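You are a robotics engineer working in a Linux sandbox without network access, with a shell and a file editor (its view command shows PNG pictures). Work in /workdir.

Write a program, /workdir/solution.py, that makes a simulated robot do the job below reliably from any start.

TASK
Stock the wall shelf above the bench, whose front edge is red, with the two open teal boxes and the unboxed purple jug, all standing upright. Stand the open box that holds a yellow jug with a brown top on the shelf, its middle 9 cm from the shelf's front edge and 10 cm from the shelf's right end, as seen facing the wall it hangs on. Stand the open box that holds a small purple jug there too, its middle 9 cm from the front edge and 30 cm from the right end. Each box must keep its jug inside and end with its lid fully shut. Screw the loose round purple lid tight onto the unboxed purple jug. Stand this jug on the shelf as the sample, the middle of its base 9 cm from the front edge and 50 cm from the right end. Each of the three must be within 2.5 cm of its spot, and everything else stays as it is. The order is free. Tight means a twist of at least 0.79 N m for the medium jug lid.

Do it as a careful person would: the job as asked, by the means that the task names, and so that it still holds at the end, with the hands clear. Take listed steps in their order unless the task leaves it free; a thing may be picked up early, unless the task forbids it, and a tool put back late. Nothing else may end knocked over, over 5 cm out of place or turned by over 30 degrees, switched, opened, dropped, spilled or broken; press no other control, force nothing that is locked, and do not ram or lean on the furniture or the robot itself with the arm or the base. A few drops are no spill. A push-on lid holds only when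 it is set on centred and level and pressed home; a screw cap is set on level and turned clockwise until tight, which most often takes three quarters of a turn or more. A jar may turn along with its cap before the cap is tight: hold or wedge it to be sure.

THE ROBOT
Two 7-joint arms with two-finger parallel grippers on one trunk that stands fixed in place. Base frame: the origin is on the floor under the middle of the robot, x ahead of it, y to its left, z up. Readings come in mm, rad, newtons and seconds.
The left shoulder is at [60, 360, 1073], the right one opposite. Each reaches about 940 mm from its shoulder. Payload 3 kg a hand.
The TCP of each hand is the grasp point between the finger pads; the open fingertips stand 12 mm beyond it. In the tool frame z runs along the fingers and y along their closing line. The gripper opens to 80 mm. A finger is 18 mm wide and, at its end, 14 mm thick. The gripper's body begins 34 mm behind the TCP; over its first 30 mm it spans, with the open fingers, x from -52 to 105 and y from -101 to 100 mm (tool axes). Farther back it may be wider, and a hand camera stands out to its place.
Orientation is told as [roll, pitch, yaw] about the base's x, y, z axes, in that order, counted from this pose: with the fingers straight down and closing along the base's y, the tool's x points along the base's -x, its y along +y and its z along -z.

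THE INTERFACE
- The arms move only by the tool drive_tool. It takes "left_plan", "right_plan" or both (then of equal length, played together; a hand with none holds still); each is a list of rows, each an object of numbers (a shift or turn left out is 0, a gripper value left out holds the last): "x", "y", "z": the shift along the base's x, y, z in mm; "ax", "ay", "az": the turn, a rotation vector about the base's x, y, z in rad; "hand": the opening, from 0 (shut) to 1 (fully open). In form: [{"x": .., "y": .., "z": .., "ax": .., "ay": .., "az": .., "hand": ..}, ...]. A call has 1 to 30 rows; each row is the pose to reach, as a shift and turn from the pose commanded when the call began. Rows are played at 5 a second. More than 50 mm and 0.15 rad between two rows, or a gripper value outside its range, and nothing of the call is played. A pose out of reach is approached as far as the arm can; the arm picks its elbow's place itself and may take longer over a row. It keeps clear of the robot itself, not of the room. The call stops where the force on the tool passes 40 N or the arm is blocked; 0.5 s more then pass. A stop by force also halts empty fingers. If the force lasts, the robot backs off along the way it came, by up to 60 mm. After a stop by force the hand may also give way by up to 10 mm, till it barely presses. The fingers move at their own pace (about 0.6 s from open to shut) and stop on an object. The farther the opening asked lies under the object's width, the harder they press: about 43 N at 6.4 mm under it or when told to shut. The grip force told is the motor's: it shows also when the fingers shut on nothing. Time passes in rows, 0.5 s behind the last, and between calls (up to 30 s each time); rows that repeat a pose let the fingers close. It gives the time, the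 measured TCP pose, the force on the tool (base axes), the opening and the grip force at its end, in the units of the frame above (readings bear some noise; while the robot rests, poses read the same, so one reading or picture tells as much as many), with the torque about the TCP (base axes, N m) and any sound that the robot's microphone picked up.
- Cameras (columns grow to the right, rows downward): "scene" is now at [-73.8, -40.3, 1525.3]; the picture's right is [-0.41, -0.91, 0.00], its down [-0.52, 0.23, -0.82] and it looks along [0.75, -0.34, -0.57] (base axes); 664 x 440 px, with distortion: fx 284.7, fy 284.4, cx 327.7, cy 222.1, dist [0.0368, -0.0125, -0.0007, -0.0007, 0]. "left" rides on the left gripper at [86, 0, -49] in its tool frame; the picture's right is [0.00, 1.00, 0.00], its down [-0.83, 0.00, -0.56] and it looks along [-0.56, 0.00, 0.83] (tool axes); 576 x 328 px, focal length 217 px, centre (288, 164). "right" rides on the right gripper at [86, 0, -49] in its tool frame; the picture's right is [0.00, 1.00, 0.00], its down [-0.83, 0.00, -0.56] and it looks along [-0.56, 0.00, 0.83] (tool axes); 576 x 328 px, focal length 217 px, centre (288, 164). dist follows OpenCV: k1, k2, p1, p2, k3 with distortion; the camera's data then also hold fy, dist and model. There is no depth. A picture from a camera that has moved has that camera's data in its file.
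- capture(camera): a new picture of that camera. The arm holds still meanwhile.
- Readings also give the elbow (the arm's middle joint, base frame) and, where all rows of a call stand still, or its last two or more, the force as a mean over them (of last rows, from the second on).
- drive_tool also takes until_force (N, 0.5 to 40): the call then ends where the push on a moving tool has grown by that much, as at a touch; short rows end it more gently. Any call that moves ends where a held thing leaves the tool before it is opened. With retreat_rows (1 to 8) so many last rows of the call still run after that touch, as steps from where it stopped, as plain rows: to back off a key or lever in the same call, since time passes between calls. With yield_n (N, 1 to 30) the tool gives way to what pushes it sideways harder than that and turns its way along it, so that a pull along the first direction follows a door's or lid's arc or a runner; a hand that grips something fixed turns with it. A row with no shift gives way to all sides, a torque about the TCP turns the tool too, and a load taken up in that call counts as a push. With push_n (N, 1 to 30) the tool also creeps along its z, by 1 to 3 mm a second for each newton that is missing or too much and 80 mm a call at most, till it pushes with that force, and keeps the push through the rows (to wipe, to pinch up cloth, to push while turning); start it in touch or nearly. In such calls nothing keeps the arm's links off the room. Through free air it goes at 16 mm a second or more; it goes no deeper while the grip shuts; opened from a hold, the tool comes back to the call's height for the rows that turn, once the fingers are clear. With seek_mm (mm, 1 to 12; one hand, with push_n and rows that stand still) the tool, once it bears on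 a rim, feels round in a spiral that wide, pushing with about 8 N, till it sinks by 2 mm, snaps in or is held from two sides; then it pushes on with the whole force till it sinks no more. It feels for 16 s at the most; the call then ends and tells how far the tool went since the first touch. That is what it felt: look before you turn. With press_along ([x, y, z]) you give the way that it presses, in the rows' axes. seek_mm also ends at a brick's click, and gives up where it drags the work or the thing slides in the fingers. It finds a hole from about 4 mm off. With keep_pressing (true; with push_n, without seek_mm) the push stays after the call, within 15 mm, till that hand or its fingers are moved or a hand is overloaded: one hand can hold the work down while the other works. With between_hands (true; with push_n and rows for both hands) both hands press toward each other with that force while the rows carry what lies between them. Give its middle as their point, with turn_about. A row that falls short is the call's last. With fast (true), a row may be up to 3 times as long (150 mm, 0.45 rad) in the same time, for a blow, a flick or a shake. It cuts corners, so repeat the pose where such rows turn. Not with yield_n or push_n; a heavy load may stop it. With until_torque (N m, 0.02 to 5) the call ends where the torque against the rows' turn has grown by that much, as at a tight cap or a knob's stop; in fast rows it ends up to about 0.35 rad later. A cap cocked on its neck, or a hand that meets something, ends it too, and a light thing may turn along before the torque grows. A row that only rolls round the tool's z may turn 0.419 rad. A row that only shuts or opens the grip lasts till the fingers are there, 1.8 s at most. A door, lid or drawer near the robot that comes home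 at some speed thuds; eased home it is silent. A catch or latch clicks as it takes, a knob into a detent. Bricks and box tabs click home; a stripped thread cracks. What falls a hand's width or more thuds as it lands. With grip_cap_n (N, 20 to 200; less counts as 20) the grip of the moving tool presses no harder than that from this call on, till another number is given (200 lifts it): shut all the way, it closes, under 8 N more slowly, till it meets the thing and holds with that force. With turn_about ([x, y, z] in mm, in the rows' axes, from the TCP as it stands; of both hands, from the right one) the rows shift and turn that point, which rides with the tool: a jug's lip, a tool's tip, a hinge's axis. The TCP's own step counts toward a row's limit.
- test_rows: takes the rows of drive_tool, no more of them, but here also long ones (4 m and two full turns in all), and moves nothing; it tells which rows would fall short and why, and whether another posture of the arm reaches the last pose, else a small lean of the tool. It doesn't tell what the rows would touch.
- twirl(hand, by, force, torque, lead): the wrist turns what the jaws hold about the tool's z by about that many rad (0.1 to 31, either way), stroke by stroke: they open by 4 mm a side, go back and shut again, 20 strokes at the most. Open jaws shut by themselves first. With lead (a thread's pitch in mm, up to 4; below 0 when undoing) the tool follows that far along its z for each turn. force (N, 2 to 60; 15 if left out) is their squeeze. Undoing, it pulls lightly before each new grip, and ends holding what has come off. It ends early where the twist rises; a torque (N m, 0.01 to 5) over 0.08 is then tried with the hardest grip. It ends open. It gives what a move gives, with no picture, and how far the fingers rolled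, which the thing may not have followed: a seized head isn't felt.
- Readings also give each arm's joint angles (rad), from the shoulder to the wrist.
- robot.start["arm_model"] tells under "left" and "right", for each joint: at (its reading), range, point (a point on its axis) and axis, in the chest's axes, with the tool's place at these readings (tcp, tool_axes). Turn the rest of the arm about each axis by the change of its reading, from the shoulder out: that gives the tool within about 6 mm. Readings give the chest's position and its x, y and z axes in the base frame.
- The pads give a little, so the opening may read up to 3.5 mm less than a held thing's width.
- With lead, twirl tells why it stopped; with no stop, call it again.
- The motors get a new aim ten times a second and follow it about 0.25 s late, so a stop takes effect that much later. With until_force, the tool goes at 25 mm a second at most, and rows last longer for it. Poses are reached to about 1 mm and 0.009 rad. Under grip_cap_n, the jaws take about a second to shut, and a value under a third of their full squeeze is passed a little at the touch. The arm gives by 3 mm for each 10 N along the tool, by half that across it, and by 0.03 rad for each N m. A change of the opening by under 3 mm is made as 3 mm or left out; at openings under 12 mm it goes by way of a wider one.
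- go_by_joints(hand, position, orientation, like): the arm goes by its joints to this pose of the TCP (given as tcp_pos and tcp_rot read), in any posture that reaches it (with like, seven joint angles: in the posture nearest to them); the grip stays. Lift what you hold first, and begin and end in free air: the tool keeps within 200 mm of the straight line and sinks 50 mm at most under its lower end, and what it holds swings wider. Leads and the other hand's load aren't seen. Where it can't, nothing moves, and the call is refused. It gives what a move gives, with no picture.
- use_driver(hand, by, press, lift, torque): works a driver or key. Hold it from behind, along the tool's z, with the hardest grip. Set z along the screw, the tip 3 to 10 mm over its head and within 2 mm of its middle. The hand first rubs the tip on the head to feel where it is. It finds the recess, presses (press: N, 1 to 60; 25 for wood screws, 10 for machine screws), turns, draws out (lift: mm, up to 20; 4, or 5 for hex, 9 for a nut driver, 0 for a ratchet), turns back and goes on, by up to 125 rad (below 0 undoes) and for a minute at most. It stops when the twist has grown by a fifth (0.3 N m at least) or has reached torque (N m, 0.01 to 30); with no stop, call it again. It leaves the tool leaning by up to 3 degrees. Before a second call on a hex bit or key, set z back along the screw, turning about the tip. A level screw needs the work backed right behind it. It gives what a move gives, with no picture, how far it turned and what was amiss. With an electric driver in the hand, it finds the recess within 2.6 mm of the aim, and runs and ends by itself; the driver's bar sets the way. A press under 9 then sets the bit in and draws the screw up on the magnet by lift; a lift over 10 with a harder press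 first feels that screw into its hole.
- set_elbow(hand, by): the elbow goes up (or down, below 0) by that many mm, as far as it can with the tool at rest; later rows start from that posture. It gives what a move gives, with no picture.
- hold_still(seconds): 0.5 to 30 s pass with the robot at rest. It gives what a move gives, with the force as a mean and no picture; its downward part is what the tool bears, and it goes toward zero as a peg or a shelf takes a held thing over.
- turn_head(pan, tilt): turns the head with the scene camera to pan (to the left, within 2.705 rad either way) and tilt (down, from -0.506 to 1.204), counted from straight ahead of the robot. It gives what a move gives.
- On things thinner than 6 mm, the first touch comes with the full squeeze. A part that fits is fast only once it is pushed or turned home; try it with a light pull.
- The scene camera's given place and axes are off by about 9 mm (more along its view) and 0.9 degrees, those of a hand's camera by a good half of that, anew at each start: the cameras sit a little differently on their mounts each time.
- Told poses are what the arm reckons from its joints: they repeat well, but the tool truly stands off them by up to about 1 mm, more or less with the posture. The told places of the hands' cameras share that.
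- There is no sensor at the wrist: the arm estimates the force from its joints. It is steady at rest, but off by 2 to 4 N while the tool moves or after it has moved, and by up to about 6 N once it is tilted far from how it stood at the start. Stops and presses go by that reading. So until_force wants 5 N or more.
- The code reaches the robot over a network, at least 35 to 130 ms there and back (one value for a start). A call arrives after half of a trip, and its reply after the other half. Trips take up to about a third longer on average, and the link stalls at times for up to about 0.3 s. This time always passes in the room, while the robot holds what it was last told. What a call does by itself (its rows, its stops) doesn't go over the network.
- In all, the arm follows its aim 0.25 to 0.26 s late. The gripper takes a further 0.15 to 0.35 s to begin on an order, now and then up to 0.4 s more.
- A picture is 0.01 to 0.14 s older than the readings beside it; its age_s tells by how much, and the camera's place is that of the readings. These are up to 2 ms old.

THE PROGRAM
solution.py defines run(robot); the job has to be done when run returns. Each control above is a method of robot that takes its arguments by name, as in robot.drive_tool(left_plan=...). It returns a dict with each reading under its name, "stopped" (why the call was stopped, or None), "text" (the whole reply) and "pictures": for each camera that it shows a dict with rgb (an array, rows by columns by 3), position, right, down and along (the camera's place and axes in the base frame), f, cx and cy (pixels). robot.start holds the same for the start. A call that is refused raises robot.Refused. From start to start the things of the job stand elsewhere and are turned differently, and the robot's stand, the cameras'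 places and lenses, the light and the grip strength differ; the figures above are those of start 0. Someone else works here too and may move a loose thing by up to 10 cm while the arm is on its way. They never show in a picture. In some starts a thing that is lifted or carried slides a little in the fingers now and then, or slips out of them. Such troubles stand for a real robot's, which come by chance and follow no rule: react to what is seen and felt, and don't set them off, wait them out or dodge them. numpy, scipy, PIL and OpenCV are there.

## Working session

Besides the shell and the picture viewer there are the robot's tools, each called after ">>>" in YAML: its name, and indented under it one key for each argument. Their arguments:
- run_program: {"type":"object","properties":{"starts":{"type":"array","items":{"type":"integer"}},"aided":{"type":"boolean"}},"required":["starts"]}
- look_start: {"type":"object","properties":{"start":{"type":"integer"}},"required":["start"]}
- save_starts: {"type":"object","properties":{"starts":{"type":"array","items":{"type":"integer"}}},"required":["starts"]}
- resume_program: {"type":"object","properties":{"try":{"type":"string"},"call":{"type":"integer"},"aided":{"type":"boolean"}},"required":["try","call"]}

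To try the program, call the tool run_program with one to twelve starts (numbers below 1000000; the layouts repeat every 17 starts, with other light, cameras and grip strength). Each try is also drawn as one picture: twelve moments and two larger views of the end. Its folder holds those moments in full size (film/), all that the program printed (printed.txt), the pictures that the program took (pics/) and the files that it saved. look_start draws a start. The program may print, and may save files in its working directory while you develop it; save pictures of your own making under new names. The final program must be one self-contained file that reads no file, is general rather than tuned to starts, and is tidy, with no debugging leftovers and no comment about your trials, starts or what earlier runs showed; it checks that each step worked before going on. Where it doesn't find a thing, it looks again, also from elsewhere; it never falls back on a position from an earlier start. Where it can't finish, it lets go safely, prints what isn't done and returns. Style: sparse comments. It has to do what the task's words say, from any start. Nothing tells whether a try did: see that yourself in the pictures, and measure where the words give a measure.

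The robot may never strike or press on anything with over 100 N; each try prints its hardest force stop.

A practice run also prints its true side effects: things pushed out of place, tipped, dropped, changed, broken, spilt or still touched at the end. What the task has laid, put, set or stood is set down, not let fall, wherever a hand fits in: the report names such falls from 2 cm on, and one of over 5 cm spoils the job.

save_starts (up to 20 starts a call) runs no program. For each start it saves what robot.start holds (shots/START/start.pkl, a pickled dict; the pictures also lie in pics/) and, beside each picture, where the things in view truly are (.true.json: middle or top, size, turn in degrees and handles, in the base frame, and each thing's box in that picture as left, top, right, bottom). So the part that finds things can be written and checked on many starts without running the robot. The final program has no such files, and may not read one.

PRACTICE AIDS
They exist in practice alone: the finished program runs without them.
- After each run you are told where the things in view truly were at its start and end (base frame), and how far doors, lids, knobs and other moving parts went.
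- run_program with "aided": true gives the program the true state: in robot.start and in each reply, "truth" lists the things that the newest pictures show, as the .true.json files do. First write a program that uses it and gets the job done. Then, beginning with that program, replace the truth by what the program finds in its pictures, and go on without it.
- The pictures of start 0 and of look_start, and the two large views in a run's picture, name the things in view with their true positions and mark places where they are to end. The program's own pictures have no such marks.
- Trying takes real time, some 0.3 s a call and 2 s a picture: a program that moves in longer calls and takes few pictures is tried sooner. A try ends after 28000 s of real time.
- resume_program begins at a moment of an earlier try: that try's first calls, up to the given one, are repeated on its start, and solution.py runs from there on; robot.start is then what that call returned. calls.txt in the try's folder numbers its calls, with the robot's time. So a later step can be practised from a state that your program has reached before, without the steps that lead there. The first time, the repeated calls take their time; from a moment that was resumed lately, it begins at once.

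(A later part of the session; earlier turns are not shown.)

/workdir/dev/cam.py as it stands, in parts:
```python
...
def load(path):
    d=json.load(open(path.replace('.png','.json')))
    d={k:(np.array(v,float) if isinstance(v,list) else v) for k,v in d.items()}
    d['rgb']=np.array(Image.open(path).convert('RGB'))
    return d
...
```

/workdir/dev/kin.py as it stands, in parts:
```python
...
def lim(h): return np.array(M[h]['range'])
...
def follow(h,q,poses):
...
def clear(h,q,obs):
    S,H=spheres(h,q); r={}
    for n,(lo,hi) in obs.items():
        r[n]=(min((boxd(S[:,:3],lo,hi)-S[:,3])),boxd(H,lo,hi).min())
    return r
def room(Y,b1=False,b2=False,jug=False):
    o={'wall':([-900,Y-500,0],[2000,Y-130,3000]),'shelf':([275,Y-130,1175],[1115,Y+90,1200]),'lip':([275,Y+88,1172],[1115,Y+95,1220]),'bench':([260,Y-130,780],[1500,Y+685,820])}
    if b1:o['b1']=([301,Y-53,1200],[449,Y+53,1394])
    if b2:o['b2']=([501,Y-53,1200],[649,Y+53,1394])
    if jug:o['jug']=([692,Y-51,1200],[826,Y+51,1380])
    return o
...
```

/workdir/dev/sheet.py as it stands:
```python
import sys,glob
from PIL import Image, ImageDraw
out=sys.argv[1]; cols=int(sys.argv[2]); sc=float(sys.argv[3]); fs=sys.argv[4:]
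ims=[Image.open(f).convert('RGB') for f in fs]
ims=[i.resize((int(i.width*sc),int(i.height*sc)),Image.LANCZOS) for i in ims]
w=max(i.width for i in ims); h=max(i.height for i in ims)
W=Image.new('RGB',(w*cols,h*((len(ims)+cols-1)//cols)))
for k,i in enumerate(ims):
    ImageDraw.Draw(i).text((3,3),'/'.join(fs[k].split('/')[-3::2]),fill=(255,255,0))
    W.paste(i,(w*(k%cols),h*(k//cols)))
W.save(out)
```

```bash
cd /workdir; head -18 runs/004_start0/printed.txt | cut -c1-620 | sed "s/'size': [^]]*], //g"
```

```text
neck t 12.3 p [628.2, -34.8, 990.5] r [0.002, 0.002, -0.787] F [0.1, -1.7, 2.6] M [0.07, 0.01, 0.0] w 62.3 ff 43.1 q [0.148, 0.428, 0.424, 1.735, -0.201, 1.019, 1.431] stop None {}
held t 16.6 p [619.8, 15.4, 1002.5] r [-0.002, -0.005, -1.831] F [1.7, -2.3, -1.7] M [0.03, 0.03, -0.03] w 62.3 ff 43.3 q [1.372, 0.696, -1.005, 1.597, 0.616, 1.203, 2.072] stop None {}
{'name': 'medium vacuum jug', 'centre': [613.0, 30.0, 920.0], 'yaw': 120.0, 'tilt': 0, 'foot_top_z': [832.0, 1008.0]}
down t 18.2 p [620.3, 14.5, 990.2] r [-0.002, -0.005, -1.831] F [2.2, -1.1, -1.0] M [-0.04, 0.22, 0.05] w 62.3 ff 42.8 q [1.365, 0.707, -0.99, 1.611, 0.625, 1.178, 2.065] stop stopped in row 1 (right hand): the force on the tool changed by as much as was asked; the commanded pose now lies on the row's line, as far along as the tool got {}
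{'name': 'medium vacuum jug', 'centre': [613.0, 29.0, 907.0], 'yaw': 120.0, 'tilt': 0, 'foot_top_z': [820.0, 995.0]}
bench t 31.4 p [419.1, -0.2, 831.9] r [0.0, -0.002, 1.044] F [3.0, -0.3, 1.4] M [-0.16, 0.23, 0.03] w 80.0 ff 0.1 q [1.691, 0.499, -0.843, 2.325, 0.707, 0.585, -0.75] stop stopped in row 2 (right hand): the force on the tool changed by as much as was asked; the commanded pose now lies on the row's line, as far along as the tool got {}
cap t 33.7 p [420.4, 0.4, 834.1] r [0.0, -0.001, 1.054] F [1.7, 0.1, -0.1] M [-0.11, 0.02, -0.03] w 70.1 ff 43.1 q [1.691, 0.497, -0.846, 2.323, 0.698, 0.588, -0.754] stop None {}
{'name': 'medium jug lid', 'centre': [420.0, -2.0, 1074.0], 'yaw': 89.0, 'tilt': 0, 'foot_top_z': [1066.0, 1082.0]}
handle t 45.4 p [584.0, 80.1, 917.7] r [0.0, -0.96, -1.04] F [1.1, -0.2, -1.1] M [-0.18, 0.1, 0.08] w 12.3 ff 43.2 q [2.37, -0.883, -1.983, 2.454, -0.08, -0.344, -1.005] stop None {}
{'name': 'medium vacuum jug', 'centre': [613.0, 29.0, 907.0], 'yaw': 120.0, 'tilt': 0, 'foot_top_z': [820.0, 995.0]}
above t 47.4 p [618.5, 17.3, 1061.9] r [-0.009, 0.004, 1.045] F [2.1, -2.2, -1.2] M [0.07, 0.16, -0.05] w 70.1 ff 43.0 q [2.857, -0.778, -1.904, 1.506, -0.749, 1.389, -0.045] stop stopped in row 1 (right hand): the arm was blocked (upper arm on something outside); the commanded pose is now the measured one {}
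touch t 48.5 p [618.0, 18.3, 1059.1] r [-0.016, 0.002, 1.047] F [1.8, -1.7, -0.1] M [0.07, 0.1, 0.01] w 70.1 ff 42.9 q [2.857, -0.778, -1.906, 1.513, -0.757, 1.382, -0.04] stop stopped in row 1 (right hand): the arm was blocked (upper arm on something outside); the commanded pose is now the measured one {}
{'name': 'medium jug lid', 'centre': [618.0, 17.0, 1053.0], 'yaw': 89.0, 'tilt': 1, 'foot_top_z': [1044.0, 1061.0]} ['the right upper arm leant on something, up to 41 N', 'hardest press of base, trunk or arm so far: 47 N', 'stops so far: 4', 'stopped in row 1 (right hand): the arm was blocked (upper arm on something outside); the commanded pose is now the measured one']
seek t 49.7 p [617.7, 18.8, 1055.5] r [-0.023, 0.004, 1.049] F [1.5, -1.3, -0.2] M [-0.05, 0.1, -0.02] w 70.1 ff 42.6 q [2.859, -0.78, -1.909, 1.522, -0.764, 1.374, -0.037] stop stopped in row 4 (right hand): the arm was blocked (upper arm on something outside); the commanded pose is now the measured one {}
{'name': 'medium jug lid', 'centre': [618.0, 18.0, 1049.0], 'yaw': 89.0, 'tilt': 1, 'foot_top_z': [1040.0, 1058.0]} ['the right upper arm leant on something, up to 42 N', 'hardest press of base, trunk or arm so far: 47 N', 'stops so far: 5', 'stopped in row 4 (right hand): the arm was blocked (upper arm on something outside); the commanded pose is now the measured one']
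twirl t 74.1 p [616.4, 13.8, 1050.7] r [0.009, -0.018, -1.084] F [2.3, -0.3, -0.1] M [-0.12, 0.24, 0.01] w 0.0 ff 31.6 q [2.854, -0.744, -1.941, 1.552, -0.726, 1.339, 2.08] stop the grip shut on nothing {}
 t 74.1 p [584.2, 80.0, 917.9] r [0.0, -0.96, -1.04] F [0.7, -1.0, -0.9] M [-0.11, -0.03, 0.08] w 12.3 ff 42.6 q [2.37, -0.881, -1.983, 2.454, -0.08, -0.342, -1.005] stop the grip shut on nothing {}
{'name': 'medium jug lid', 'centre': [615.0, 16.0, 997.0], 'yaw': -10.0, 'tilt': 17, 'foot_top_z': [978.0, 1016.0]} {'name': 'medium vacuum jug', 'centre': [613.0, 29.0, 907.0], 'yaw': 120.0, 'tilt': 0, 'foot_top_z': [820.0, 995.0]} ['the right upper arm leant on something, up to 24 N', 'hardest press of base, trunk or arm so far: 47 N', 'stops so far: 5', 'fingers rolled: 1.745', 'strokes: 2', 'stopped: the grip shut on nothing']
```

View /workdir/runs/004_start0/film.png

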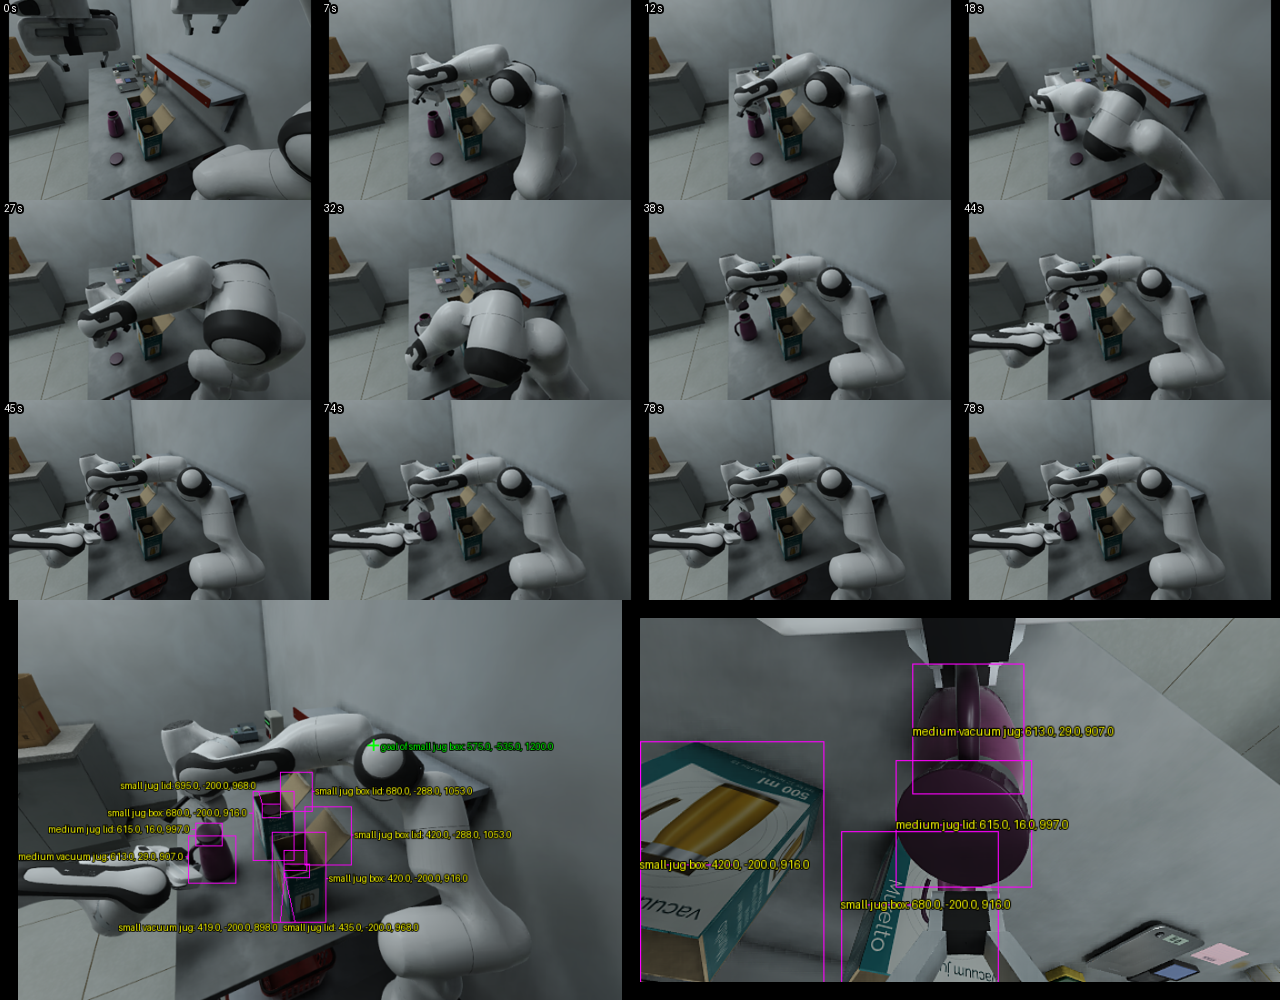

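```bash
cd /workdir; cat > dev/p_core.py <<'E'
import cv2
import numpy as np
from scipy.ndimage import map_coordinates
from scipy.optimize import least_squares
from scipy.spatial.transform import Rotation as Rot

UP = np.array([0.0, 0.0, 1.0])
DOWNWARD = np.diag([-1.0, 1.0, -1.0])


class Failed(Exception):
    pass


def unit(v):
    return np.asarray(v, float) / np.linalg.norm(v)


def heading(deg):
    return np.array([np.cos(np.radians(deg)), np.sin(np.radians(deg)), 0.0])


def bearing(v):
    return np.degrees(np.arctan2(v[1], v[0]))


def wrap(deg):
    return (deg + 180) % 360 - 180


def spin(deg):
    return Rot.from_euler("z", deg, degrees=True).as_matrix()


def turn_between(a, b):
    return Rot.from_matrix(b @ a.T).as_rotvec()


def tool(tilt, yaw, roll=0):
    """Fingers leaning by tilt from straight down toward the heading yaw; degrees."""
    return Rot.from_euler("zyz", [roll, -tilt, yaw], degrees=True).as_matrix() @ DOWNWARD


class Arm:
    def __init__(self, robot, side, readings):
        self.robot, self.side, self.readings = robot, side, readings
        self.model = robot.start["arm_model"][side]
        self.chest = np.array(robot.start["chest position"], float)
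        self.low, self.high = np.array(self.model["range"]).T
        self.axes = np.array([unit(a) for a in self.model["axis"]])
        self.shoulder = self.chest + self.model["point"][0]

    def read(self, name):
        return np.array(self.readings[f"{self.side}_{name}"], float)

    @property
    def pos(self):
        return self.read("tcp_pos")

    @property
    def rot(self):
        return Rot.from_euler("xyz", self.read("tcp_rot")).as_matrix() @ DOWNWARD

    @property
    def width(self):
        return float(self.read("gripper_width"))

    def call(self, name, **args):
        reply = getattr(self.robot, name)(**args)
        self.readings.update(reply)
        return reply

    def chain(self, q):
        turns = Rot.from_rotvec(self.axes * (q - self.model["at"])[:, None]).as_matrix()
        rot, shift, points, axes = np.eye(3), self.chest, [], []
        for point, axis, turn in zip(self.model["point"], self.axes, turns):
            points.append(rot @ point + shift)
            axes.append(rot @ axis)
            rot, shift = rot @ turn, points[-1] - rot @ turn @ point
        return (np.array(points), np.array(axes), rot @ self.model["tcp"] + shift,
                rot @ np.transpose(self.model["tool_axes"]))

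    def solve(self, pos, rot, seed):
        """Joint angles for a pose, kept near the seed and off their limits; None if there are none."""
        q, inverse_weights = np.array(seed, float), np.array([1, 3, 0.3, 3, 1, 3, 1])
        for step in range(60):
            points, axes, tcp, frame = self.chain(q)
            miss = np.r_[(pos - tcp) / 300, turn_between(frame, rot)]
            if step > 12 and np.linalg.norm(miss) < 1e-3:
                return q
            jacobian = np.vstack([np.cross(axes, tcp - points).T / 300, axes.T])
            spread = jacobian.T * inverse_weights[:, None]
            pull = 0.3 * (seed - q) * (step < 12)
            change = pull + spread @ np.linalg.solve(jacobian @ spread + 1e-3 * np.eye(6), miss - jacobian @ pull)
            q = np.clip(q + change * min(1, 0.3 / np.abs(change).max()), self.low + 0.15, self.high - 0.15)
        return None

    def posture(self, pos, rot, lean=0.0):
        """Joint angles with the elbow up; lean swings it to the side."""
        sign = self.axes[0][2]
        swing = sign * np.radians(bearing(pos - 200 * rot[:, 2] - self.shoulder))
        seed = np.array([swing + lean, 0.3, -lean, 1.6, 0.0, 1.0, 0.0])
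        axes, frame = self.chain(seed)[1::2]
        level = Rot.from_rotvec(np.cross(frame[:, 2], rot[:, 2])).as_matrix() @ frame
        roll = turn_between(level, rot) @ rot[:, 2] * (axes[6] @ frame[:, 2])
        middle = (self.low[6] + self.high[6]) / 2
        seed[6] = middle + np.radians(wrap(np.degrees(roll - middle)))
        q = self.solve(pos, rot, seed)
        return q if q is not None and abs(q[2] + lean) < 0.6 else None

    def jump(self, pos, rot, lean=0.0):
        q = self.posture(pos, rot, lean)
        if q is None:
            raise Failed(f"the {self.side} arm has no posture for {np.round(pos)}")
        angles = Rot.from_matrix(rot @ DOWNWARD).as_euler("xyz")
        reply = self.call("go_by_joints", hand=self.side, position=list(map(float, pos)),
                          orientation=angles.tolist(), like=q.tolist())
        if reply["stopped"]:
            raise Failed(f"the {self.side} arm was stopped: {reply['stopped']}")

    def drive(self, *poses, step=30, turn=0.12, opening=None, **options):
        """Straight moves through (position, orientation) pairs; returns why they stopped, if they did."""
        path = [(self.pos, self.rot)]
        for pos, rot in poses:
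            start, frame = path[-1]
            swing = np.zeros(3) if rot is None else turn_between(frame, rot)
            count = int(np.ceil(max(1, np.linalg.norm(pos - start) / step, np.linalg.norm(swing) / turn)))
            for part in np.arange(1, count + 1) / count:
                path.append((start + (pos - start) * part, Rot.from_rotvec(swing * part).as_matrix() @ frame))
        for first in range(0, len(path) - 1, 30):
            start, frame = path[first]
            rows = [dict(zip(("x", "y", "z", "ax", "ay", "az"), np.r_[pos - start, turn_between(frame, rot)].tolist()))
                    for pos, rot in path[first + 1:first + 31]]
            if opening is not None:
                rows[0]["hand"] = opening / 80
            stopped = self.call("drive_tool", **{self.side + "_plan": rows}, **options)["stopped"]
            if stopped:
                return stopped
        return None

    def move(self, *poses, **options):
        stopped = self.drive(*poses, **options)
        if stopped:
            raise Failed(f"the {self.side} arm was stopped: {stopped}")

    def grip(self, opening, **options):
        self.call("drive_tool", **{self.side + "_plan": [{"hand": opening / 80}] * 3}, **options)
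        return self.width
E
cat > dev/p_dbg.py <<'E'


def rep(a, tag=''):
    o, h = a.readings, a.side
    extra = [l for l in o['text'].split('\n') if not l.startswith(('left', 'right', 'chest', 'head', 'time', 'taken'))]
    print(tag, 't', o['time_s'], 'p', o[h + '_tcp_pos'], 'r', o[h + '_tcp_rot'], 'F', o[h + '_force'], 'M', o[h + '_moment'], 'w', o[h + '_gripper_width'], 'q', np.round(o[h + '_joint angles'], 2).tolist(), extra)


def tr(a, name, near=None):
    L = [t for t in a.readings.get('truth', []) if t['name'] == name]
    if near is not None and L:
        L = [min(L, key=lambda t: np.linalg.norm(np.array(t['centre']) - near))]
    return L[0] if L else None


def brief(t):
    return t and (t['centre'], t.get('yaw', t.get('now')), t.get('tilt'))
E
cd dev; cat > fake.py <<'E'
import pickle
from p_core import *
import kin
class Fake:
    start=pickle.load(open('/workdir/shots/0/start.pkl','rb'))
F=Fake(); AR=Arm(F,'right',dict(F.start)); AL=Arm(F,'left',dict(F.start))
np.set_printoptions(precision=2,suppress=True,linewidth=200)
def summ(out,obs,h='right',thr=80):
    m={}
    for q,e in out:
        for n,v in kin.clear(h,q,obs).items(): m[n]=np.minimum(m.get(n,[999,999]),v)
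    Q=np.array([q for q,e in out]); L=kin.lim(h)
    return 'err %.0f'%max(e for q,e in out),'end',Q[-1],'marg %.2f'%np.minimum(Q-L[:,0],L[:,1]-Q).min(),{n:v.round().astype(int).tolist() for n,v in m.items() if v.min()<thr}
E
python3 - <<'E'
from fake import *
for yaw in (-90,-45,0,90,180,210): print(yaw,AR.posture(np.array([620,15,1000.]),tool(0,yaw)))
print(AL.posture(np.array([380,330,1250.]),tool(0,-20)))
for by in (-200,-350):
  for tilt,yaw in ((45,-45),(45,-60),(45,-75),(55,-75),(45,-90),(55,-90)):
    for lean in (0,0.5,1.0):
        h=-heading(yaw); R=tool(tilt,yaw)
        p=np.array([620,by+215,915])+76*h
        q=AL.posture(p+h*50+UP*120,R,lean)
        if q is None: print(by,tilt,yaw,lean,None); continue
        print(by,tilt,yaw,lean,*summ(kin.follow('left',q,[(p+h*50,R),(p,R)]),kin.room(by-335),'left',30))
E
```

```text
-90 None
-45 [ 0.59  0.45 -0.    1.64 -0.    1.06  1.38]
0 [ 0.59  0.45 -0.    1.64 -0.    1.06  0.59]
90 [ 0.59  0.45 -0.    1.64 -0.    1.06 -0.98]
180 [ 0.59  0.45 -0.    1.64 -0.    1.06 -2.55]
210 [ 0.59  0.45 -0.    1.64 -0.    1.06 -3.08]
[ 0.09 -0.73  0.    2.27  0.    1.6  -0.26]
-200 45 -45 0 err 0 end [ 0.61  0.28 -0.02  2.19  2.21  0.17 -2.35] marg 0.58 {}
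-200 45 -45 0.5 None
-200 45 -45 1.0 err 0 end [ 2.75 -0.51 -2.23  2.49  0.15 -0.42 -0.65] marg 0.10 {}
-200 45 -60 0 err 0 end [ 0.46  0.27  0.04  2.23  1.74  0.38 -2.17] marg 0.62 {}
-200 45 -60 0.5 err 0 end [ 0.97  0.3  -0.5   2.24  1.79  0.5  -2.13] marg 0.62 {}
-200 45 -60 1.0 err 0 end [ 2.45 -0.68 -2.    2.43  0.17 -0.19 -1.06] marg 0.38 {}
-200 45 -75 0 err 0 end [ 0.31  0.31  0.09  2.18  1.39  0.58 -2.12] marg 0.75 {}
-200 45 -75 0.5 err 0 end [ 0.77  0.34 -0.4   2.17  1.5   0.71 -2.14] marg 0.76 {}
-200 45 -75 1.0 err 0 end [ 1.17  0.45 -0.84  2.17  1.62  0.87 -2.14] marg 0.76 {}
-200 55 -75 0 err 0 end [ 0.26  0.33  0.09  2.19  1.61  0.72 -2.34] marg 0.74 {}
-200 55 -75 0.5 err 0 end [ 0.72  0.35 -0.41  2.19  1.7   0.85 -2.33] marg 0.74 {}
-200 55 -75 1.0 err 0 end [ 1.13  0.47 -0.85  2.2   1.8   1.02 -2.3 ] marg 0.74 {}
-200 45 -90 0 err 0 end [ 0.2   0.4   0.12  2.04  1.12  0.79 -2.12] marg 0.95 {}
-200 45 -90 0.5 err 0 end [ 0.63  0.42 -0.35  2.03  1.27  0.93 -2.18] marg 0.96 {}
-200 45 -90 1.0 err 0 end [ 0.98  0.52 -0.75  2.02  1.42  1.09 -2.21] marg 0.98 {}
-200 55 -90 0 err 0 end [ 0.15  0.43  0.12  2.04  1.29  0.91 -2.29] marg 0.96 {}
-200 55 -90 0.5 err 0 end [ 0.58  0.45 -0.35  2.03  1.43  1.07 -2.32] marg 0.97 {}
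-200 55 -90 1.0 err 0 end [ 0.93  0.55 -0.75  2.03  1.57  1.24 -2.33] marg 0.97 {}
-350 45 -45 0 None
-350 45 -45 0.5 err 0 end [ 1.05  0.52 -0.23  1.87  2.12  0.05 -2.  ] marg 0.53 {}
-350 45 -45 1.0 err 0 end [ 1.42  0.6  -0.65  1.94  2.03  0.21 -1.74] marg 0.66 {}
-350 45 -60 0 err 0 end [ 0.61  0.48  0.16  1.94  1.72  0.16 -1.98] marg 0.73 {}
-350 45 -60 0.5 err 0 end [ 1.05  0.49 -0.34  1.96  1.8   0.33 -1.91] marg 0.87 {}
-350 45 -60 1.0 err 0 end [ 1.4   0.59 -0.74  1.98  1.88  0.5  -1.84] marg 0.87 {}
-350 45 -75 0 err 0 end [ 0.51  0.49  0.15  1.94  1.39  0.4  -1.92] marg 0.94 {}
-350 45 -75 0.5 err 0 end [ 0.93  0.5  -0.32  1.93  1.56  0.57 -1.95] marg 0.95 {}
-350 45 -75 1.0 err 0 end [ 1.26  0.6  -0.72  1.93  1.7   0.75 -1.94] marg 0.96 {}
-350 55 -75 0 err 0 end [ 0.51  0.49  0.12  1.94  1.73  0.53 -2.25] marg 0.93 {}
-350 55 -75 0.5 err 0 end [ 0.93  0.51 -0.36  1.95  1.84  0.7  -2.2 ] marg 0.93 {}
-350 55 -75 1.0 err 0 end [ 1.27  0.62 -0.76  1.97  1.95  0.87 -2.14] marg 0.91 {}
-350 45 -90 0 err 0 end [ 0.42  0.55  0.16  1.83  1.12  0.64 -1.93] marg 1.11 {}
-350 45 -90 0.5 err 0 end [ 0.81  0.57 -0.3   1.81  1.34  0.81 -1.99] marg 1.13 {}
-350 45 -90 1.0 err 0 end [ 1.13  0.67 -0.7   1.8   1.53  0.99 -2.02] marg 1.06 {}
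-350 55 -90 0 err 0 end [ 0.38  0.56  0.16  1.83  1.37  0.74 -2.15] marg 1.10 {}
-350 55 -90 0.5 err 0 end [ 0.78  0.58 -0.31  1.83  1.56  0.92 -2.17] marg 1.11 {}
-350 55 -90 1.0 err 0 end [ 1.1   0.69 -0.71  1.83  1.73  1.11 -2.16] marg 1.04 {}
```

```bash
cd /workdir; cat > dev/e4.py <<'E'


def run(robot):
    rd=dict(robot.start); R=Arm(robot,'right',rd); L=Arm(robot,'left',rd)
    def look(c='right'): R.call('capture',camera=c)
    def jug():
        t=tr(R,'medium vacuum jug'); J=np.array(t['centre'])-16*heading(t['yaw']); J[2]=820; return J,t['yaw']
    L.jump(np.array([380,330,1250.]),tool(0,-20))
    J,a=jug(); by=tr(R,'small jug box')['centre'][1]
    R.jump(J+UP*290,tool(0,45)); rep(R,'jump'); look()
    R.move((J+UP*200,None)); R.move((J+UP*171,None),until_force=8); R.grip(0); rep(R,'neck')
    W=np.array([620,by+215,820.])
    R.move((J+UP*183,None),(W+UP*183,tool(0,-25)),step=15)
    R.drive((W+UP*165,None),until_force=7); R.grip(80)
    R.move((W+UP*260,None)); look(); print(jug())
    R.jump(np.array([420,by+200,1080.]),tool(0,60)); look()
    C=np.array(tr(R,'medium jug lid')['centre']); C[2]=820
    R.move((C+UP*60,None)); look()
    R.move((C+UP*14,None),until_force=8); R.grip(0); rep(R,'cap')
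    R.move((C+UP*260,None)); look()
    R.jump(W+UP*260,tool(0,170)); rep(R,'jump'); look()
    J,a=jug(); h=heading(a); G=tool(52,a+180); p=J+75*h+UP*97
    L.jump(p+h*60+UP*120,G,0.3); L.move((p+h*50,G),opening=40); look('left')
    L.move((p,G),until_force=8); L.grip(0); rep(L,'handle'); look('left'); look('scene')
    look(); J,a=jug(); print(J,a,brief(tr(R,'medium jug lid')))
    R.move((J+UP*215,tool(0,170))); R.move((J+UP*215,tool(0,170))); look(); rep(R,'above')
    R.drive((J+UP*170,None),until_force=6); rep(R,'touch'); print(brief(tr(R,'medium jug lid')))
    R.call('drive_tool',right_plan=[{}]*5,push_n=10,seek_mm=4); rep(R,'seek'); print(brief(tr(R,'medium jug lid')))
    for s in range(3):
        for k in range(6):
            st=R.drive((R.pos,spin(-30)@R.rot),turn=.1,push_n=8,until_torque=0.5); rep(R,'turn'); print(brief(tr(R,'medium jug lid')),jug()[1])
            if st: break
        if st: break
        R.grip(80); R.move((R.pos,spin(90)@R.rot),(R.pos,spin(179)@R.rot),turn=.4); R.grip(0); rep(R,'regrip')
    for k in range(25):
        R.call('drive_tool',right_plan=[{'az':-.02}]*2); print(rd['right_tcp_rot'][2],rd['right_moment'][2],rd['left_moment'][2],rd['right_force'],brief(tr(R,'medium jug lid')),jug()[1],rd['text'].split('\n')[-1][:60])
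        if abs(rd['right_moment'][2])>2.5: break
    look('scene'); look('left')
E
cat dev/p_core.py dev/p_dbg.py dev/e4.py > solution.py
```

```text
(no output)
```

>>> run_program:
  starts: [0]
  aided: true

```text
start 0: the program ran to its end; ended at 112 s after 76 calls; force stops 0; side effects: display jug/cap is still touched; display jug is still touched; picture: runs/005_start0/film.png
truly, at the start (base frame, mm): small jug box middle [680.0, -200.0, 916.0], turned 180.0 degrees; display shelf top [695.0, -555.0, 1200.0], turned 90.0 degrees; small jug box lid middle [680.0, -288.0, 1053.0], turned to 133.7 degrees (shut 0.0, open 170.0); small jug box middle [420.0, -200.0, 916.0], turned 180.0 degrees; small jug box lid middle [420.0, -288.0, 1053.0], turned to 133.7 degrees (shut 0.0, open 170.0); medium vacuum jug middle [612.0, -34.0, 907.0], turned -180.0 degrees
truly, at the end (base frame, mm): small jug box middle [680.0, -200.0, 916.0], turned 180.0 degrees; display shelf top [695.0, -555.0, 1200.0], turned 90.0 degrees; small jug box lid middle [680.0, -288.0, 1053.0], turned to 133.7 degrees (shut 0.0, open 170.0); small jug box middle [420.0, -200.0, 916.0], turned 180.0 degrees; small jug box lid middle [420.0, -288.0, 1053.0], turned to 133.7 degrees (shut 0.0, open 170.0); medium vacuum jug middle [614.0, 32.0, 908.0], turned 103.0 degrees; medium jug lid middle [619.0, 16.0, 991.0], turned -166.0 degrees; small jug lid middle [695.0, -200.0, 968.0], turned 180.0 degrees; small jug lid middle [435.0, -200.0, 968.0], turned 180.0 degrees; small vacuum jug middle [419.0, -200.0, 898.0], turned 180.0 degrees
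truly, parts that move: small jug box lid turns from 0 (shut) to 170 (open) degrees: 133.7 at the start, 133.7 to 133.7 on the way, 133.7 at the end; small jug box lid turns from 0 (shut) to 170 (open) degrees: 133.7 at the start, 133.7 to 133.7 on the way, 133.7 at the end; shopping basket right handle turns from 90 (shut) to -12 (open) degrees: 90 at the start, 90 to 90 on the way, 90 at the end
n, tilt: [-0.421, 0.604]
0.122 0.34 0.0 [-0.1, 1.0, 2.8] ([624.0, 16.0, 991.0], -144.0, 0) 111.0 head pan, tilt: [-0.421, 0.604]
0.112 0.49 -0.08 [-1.4, -0.2, 2.3] ([623.0, 15.0, 991.0], -144.0, 0) 110.0 head pan, tilt: [-0.421, 0.604]
0.094 0.75 -0.07 [-2.5, -0.2, 2.6] ([623.0, 15.0, 991.0], -145.0, 0) 109.0 head pan, tilt: [-0.421, 0.604]
0.075 0.71 -0.06 [-4.2, -1.1, 1.9] ([622.0, 16.0, 991.0], -146.0, 0) 108.0 head pan, tilt: [-0.421, 0.604]
0.06 0.79 -0.1 [-5.1, -1.2, 2.2] ([622.0, 15.0, 991.0], -147.0, 0) 108.0 head pan, tilt: [-0.421, 0.604]
0.04 0.86 -0.07 [-5.5, -1.7, 3.0] ([622.0, 16.0, 991.0], -148.0, 0) 108.0 head pan, tilt: [-0.421, 0.604]
0.024 0.92 -0.19 [-8.1, -2.3, 2.8] ([622.0, 16.0, 991.0], -149.0, 0) 107.0 head pan, tilt: [-0.421, 0.604]
0.003 0.94 -0.16 [-8.1, -0.9, 0.8] ([621.0, 16.0, 991.0], -151.0, 0) 107.0 head pan, tilt: [-0.421, 0.604]
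-0.014 1.05 -0.12 [-8.6, -1.4, 2.1] ([621.0, 16.0, 991.0], -152.0, 0) 107.0 head pan, tilt: [-0.421, 0.604]
-0.032 1.03 -0.18 [-7.2, 0.0, 1.7] ([620.0, 16.0, 991.0], -152.0, 0) 106.0 head pan, tilt: [-0.421, 0.604]
-0.047 1.11 -0.25 [-7.7, -0.5, 0.9] ([621.0, 16.0, 991.0], -153.0, 0) 106.0 head pan, tilt: [-0.421, 0.604]
-0.07 1.19 -0.27 [-8.6, 0.3, 1.2] ([620.0, 16.0, 991.0], -155.0, 0) 106.0 head pan, tilt: [-0.421, 0.604]
-0.091 1.21 -0.23 [-9.5, -1.0, 1.8] ([620.0, 16.0, 991.0], -156.0, 1) 106.0 head pan, tilt: [-0.421, 0.604]
-0.108 1.21 -0.26 [-10.2, -1.2, 1.5] ([620.0, 16.0, 991.0], -157.0, 0) 105.0 head pan, tilt: [-0.421, 0.604]
-0.126 1.32 -0.21 [-10.1, -0.3, 1.5] ([620.0, 16.0, 991.0], -158.0, 0) 105.0 head pan, tilt: [-0.421, 0.604]
-0.143 1.25 -0.17 [-11.2, -0.7, 1.4] ([620.0, 16.0, 991.0], -159.0, 1) 105.0 head pan, tilt: [-0.421, 0.604]
-0.162 1.45 -0.24 [-11.9, -0.3, 2.7] ([619.0, 16.0, 991.0], -160.0, 1) 104.0 head pan, tilt: [-0.421, 0.604]
-0.185 1.35 -0.27 [-11.8, -2.0, 1.8] ([619.0, 17.0, 991.0], -161.0, 1) 104.0 head pan, tilt: [-0.421, 0.604]
-0.197 1.43 -0.31 [-11.9, -1.1, 2.1] ([618.0, 16.0, 991.0], -162.0, 0) 104.0 head pan, tilt: [-0.421, 0.604]
-0.22 1.48 -0.22 [-11.9, -1.6, 1.6] ([619.0, 16.0, 991.0], -163.0, 1) 104.0 head pan, tilt: [-0.421, 0.604]
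-0.245 1.49 -0.17 [-12.0, -2.7, 1.6] ([619.0, 16.0, 991.0], -164.0, 1) 103.0 head pan, tilt: [-0.421, 0.604]
-0.256 1.55 -0.17 [-11.3, -2.2, 1.3] ([619.0, 16.0, 991.0], -165.0, 1) 103.0 head pan, tilt: [-0.421, 0.604]
-0.277 1.4 -0.14 [-11.7, -2.6, 1.9] ([619.0, 16.0, 991.0], -166.0, 1) 103.0 head pan, tilt: [-0.421, 0.604]
```

```bash
cd /workdir; head -n -24 runs/005_start0/printed.txt | cut -c1-330 | sed 's/q \[[^]]*\]//' | paste -sd' ' | sed 's/ \(jump\|neck\|cap\|handle\|above\|touch\|seek\|turn\|regrip\) t/\n\1 t/g' | cut -c1-330;  P=runs/005_start0/pics; python3 dev/sheet.py pics/a.png 3 1 $(ls $P/*.png | tail -n +4)
```

```text
jump t 4.6 p [628.3, -33.8, 1109.3] r [0.002, 0.002, 0.785] F [2.8, -0.1, 0.0] M [-0.1, 0.28, -0.09] w 80.0  []
neck t 9.2 p [627.6, -33.3, 991.0] r [0.0, -0.002, 0.784] F [2.0, -1.5, -0.6] M [0.06, 0.25, -0.03] w 62.1  [] (array([620.47232229,  14.96491807, 820.        ]), 110.0)
cap t 25.0 p [420.0, 1.0, 834.1] r [0.002, 0.0, 1.049] F [2.0, -1.8, -0.9] M [0.08, 0.19, 0.05] w 70.1  []
jump t 31.1 p [619.8, 15.3, 1080.3] r [0.0, -0.004, 2.964] F [3.2, 0.4, 0.2] M [-0.16, 0.24, 0.0] w 70.1  []
handle t 40.0 p [594.8, 85.8, 916.5] r [0.003, -0.904, -1.224] F [-0.3, -1.1, -0.5] M [0.07, 0.07, 0.15] w 12.3  [] [620.47232229  14.96491807 820.        ] 110.0 ([622.0, 14.0, 1073.0], -161.0, 0)
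above t 41.9 p [621.0, 15.9, 1034.6] r [0.0, -0.003, 2.969] F [1.8, 0.0, 0.8] M [-0.08, 0.11, -0.01] w 70.1  []
touch t 44.2 p [619.8, 15.5, 1000.7] r [0.0, -0.002, 2.969] F [2.5, -0.3, 1.1] M [-0.08, 0.15, 0.03] w 70.2  ["stopped in row 2 (right hand): the force on the tool changed by as much as was asked; the commanded pose now lies on the row's line, as far along as the tool got"] ([621.0, 15.0, 995.0], -160.0, 0)
seek t 61.4 p [623.0, 14.8, 1000.6] r [0.0, 0.003, 2.974] F [1.3, 0.2, 6.8] M [-0.1, 0.32, 0.13] w 70.2  ['the right tool went since the first touch: [3.1, -0.4, 0.0]'] ([624.0, 14.0, 995.0], -160.0, 0)
turn t 63.1 p [622.5, 14.6, 1000.5] r [-0.004, 0.003, 2.447] F [4.6, 3.5, 7.5] M [-0.26, 0.4, 0.0] w 70.2  [] ([624.0, 14.0, 994.0], 170.0, 0) 112.0
turn t 65.0 p [622.9, 15.4, 1000.1] r [0.002, 0.002, 1.925] F [3.6, 3.0, 5.7] M [-0.17, 0.39, 0.09] w 70.2  [] ([624.0, 14.0, 994.0], 140.0, 0) 112.0
turn t 66.8 p [622.9, 15.3, 999.8] r [0.002, 0.0, 1.403] F [3.3, 0.5, 7.7] M [-0.12, 0.29, 0.06] w 70.2  [] ([623.0, 14.0, 994.0], 110.0, 0) 112.0
turn t 68.6 p [622.9, 15.3, 999.4] r [0.003, -0.002, 0.879] F [4.3, 3.2, 7.2] M [-0.12, 0.34, 0.13] w 70.2  [] ([623.0, 14.0, 993.0], 80.0, 0) 112.0
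turn t 70.3 p [623.2, 15.2, 999.0] r [0.003, -0.003, 0.358] F [3.8, 2.0, 9.4] M [-0.14, 0.45, 0.12] w 70.2  [] ([623.0, 14.0, 993.0], 50.0, 0) 112.0
turn t 72.1 p [623.1, 15.0, 998.7] r [0.003, -0.002, -0.168] F [3.0, 1.8, 7.0] M [-0.04, 0.13, 0.04] w 70.2  [] ([623.0, 14.0, 993.0], 20.0, 0) 112.0
regrip t 78.3 p [622.4, 14.7, 994.1] r [0.0, -0.005, 2.951] F [3.9, 2.3, -0.3] M [-0.02, 0.26, 0.0] w 70.3  []
turn t 80.1 p [622.3, 15.0, 993.6] r [0.004, -0.003, 2.431] F [1.2, 1.6, 8.3] M [-0.24, 0.46, 0.03] w 70.3  [] ([623.0, 15.0, 992.0], -11.0, 0) 111.0
turn t 81.8 p [622.0, 14.6, 993.4] r [0.005, -0.003, 1.906] F [-1.5, 0.9, 7.1] M [-0.25, 0.54, 0.03] w 70.3  [] ([622.0, 15.0, 992.0], -41.0, 0) 111.0
turn t 83.6 p [621.7, 14.8, 993.0] r [0.005, -0.002, 1.384] F [2.3, -0.2, 8.8] M [0.12, 0.78, 0.02] w 70.3  [] ([623.0, 15.0, 991.0], -71.0, 0) 111.0
turn t 85.4 p [621.5, 15.2, 992.4] r [0.005, -0.003, 0.862] F [0.0, 0.5, 7.4] M [0.16, 0.44, 0.06] w 70.3  [] ([623.0, 15.0, 991.0], -101.0, 0) 111.0
turn t 87.1 p [621.7, 15.5, 992.0] r [0.006, -0.002, 0.339] F [-1.6, -0.8, 8.4] M [0.23, 0.12, 0.11] w 70.3  [] ([623.0, 15.0, 991.0], -131.0, 0) 111.0
turn t 88.4 p [623.0, 15.7, 992.1] r [0.005, -0.004, 0.155] F [3.7, 2.7, 1.8] M [-0.32, 0.06, -0.41] w 70.3  ['stopped in row 4 (right hand): the torque grew by the amount asked; the commanded pose is now the measured one'] ([624.0, 15.0, 991.0], -142.0, 0) 113.0 0.148 -0.13 0.12 [3.8, 1.8, 2.0] ([624.0, 15.0, 991.0], -142.0, 0)
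```

View /workdir/pics/a.png

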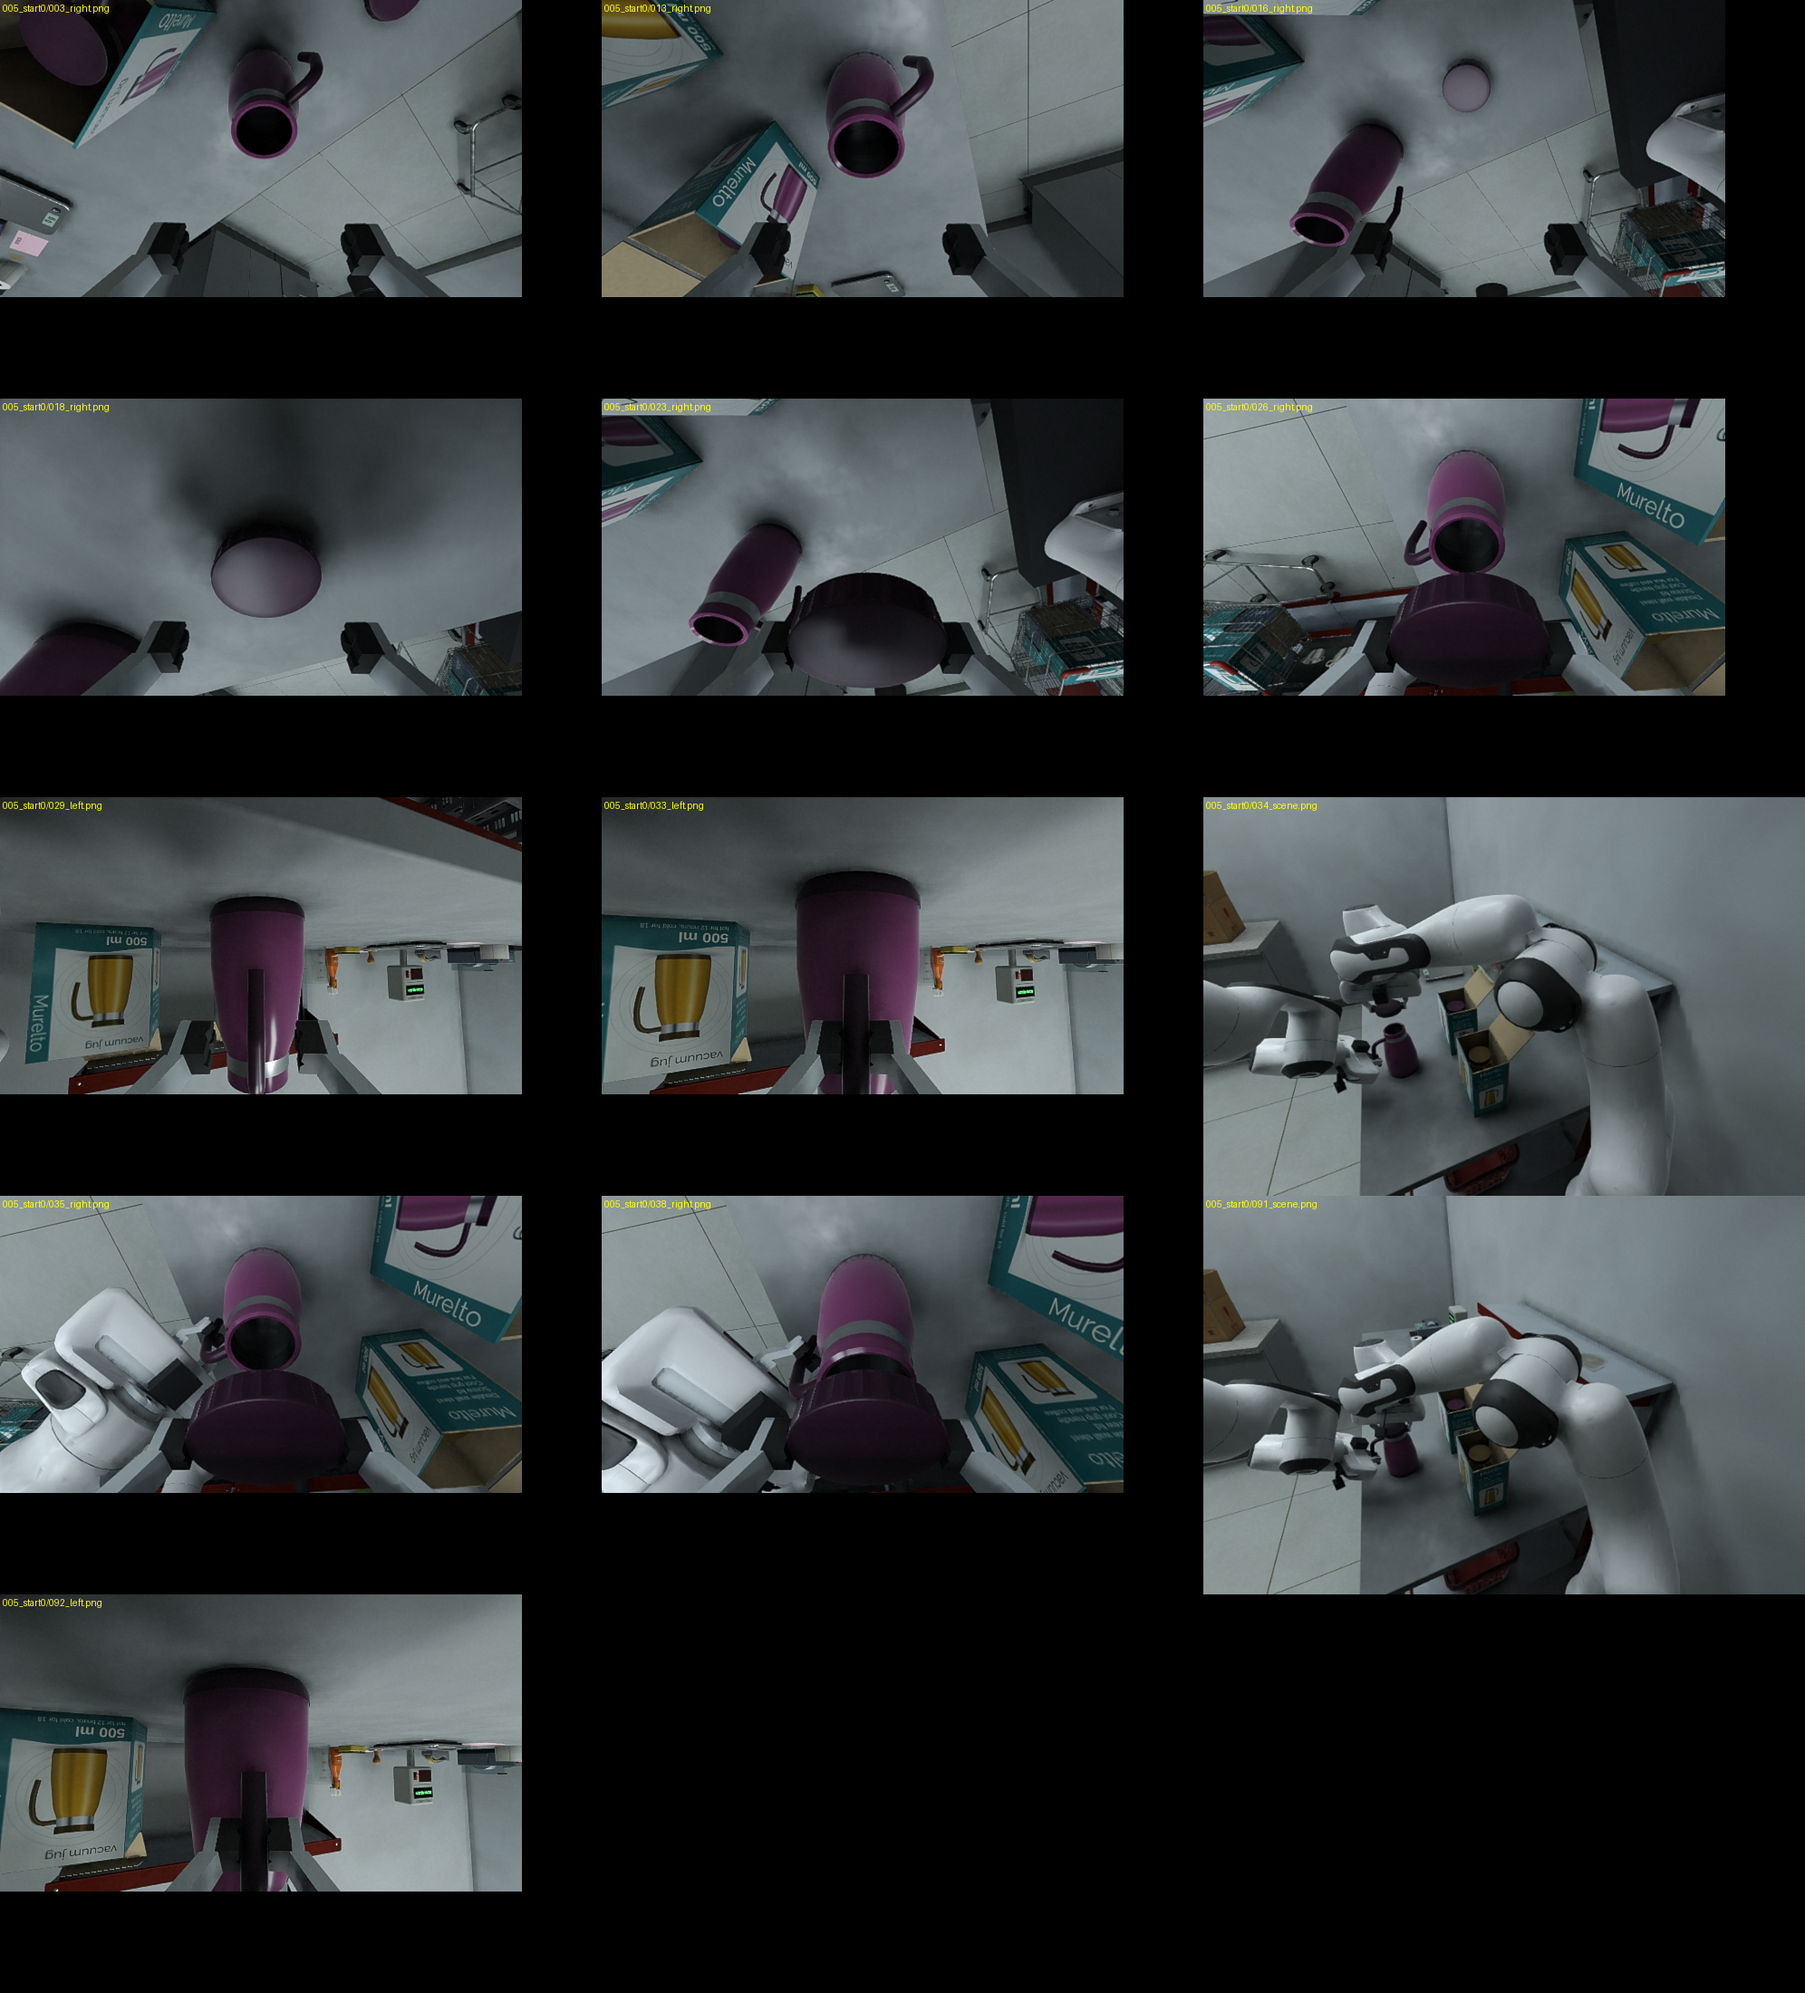

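```bash
cd /workdir; tail -4 runs/005_start0/calls.txt; cat > solution.py <<'E'
def run(robot):
    print(list(robot.start.keys())[-6:])
    def show(o):
        T={t['name']:t for t in o['truth']}
        c,j=T['medium jug lid'],T['medium vacuum jug']
        print(o['right_tcp_rot'][2],o['right_moment'][2],o['left_moment'][2],o['right_force'],'rel',(c['yaw']-j['yaw'])%360,j['yaw'],j['tilt'],[l for l in o['text'].split('\n') if not l.startswith(('left','right','chest','head','time'))])
    show(robot.drive_tool(right_plan=[{'hand':1}]*3))
    show(robot.hold_still(seconds=3))
    show(robot.drive_tool(right_plan=[{'az':.3},{'az':.6},{'az':.9},{'az':1.2}]))
    show(robot.drive_tool(right_plan=[{'hand':0}]*3))
    for k in range(16):
        o=robot.drive_tool(right_plan=[{'az':-.025*i} for i in (1,2,3)]); show(o)
        if o['stopped']: break
E
```

```text
73 111.4 s drive_tool
74 112.3 s drive_tool
75 112.4 s capture
76 112.5 s capture
```

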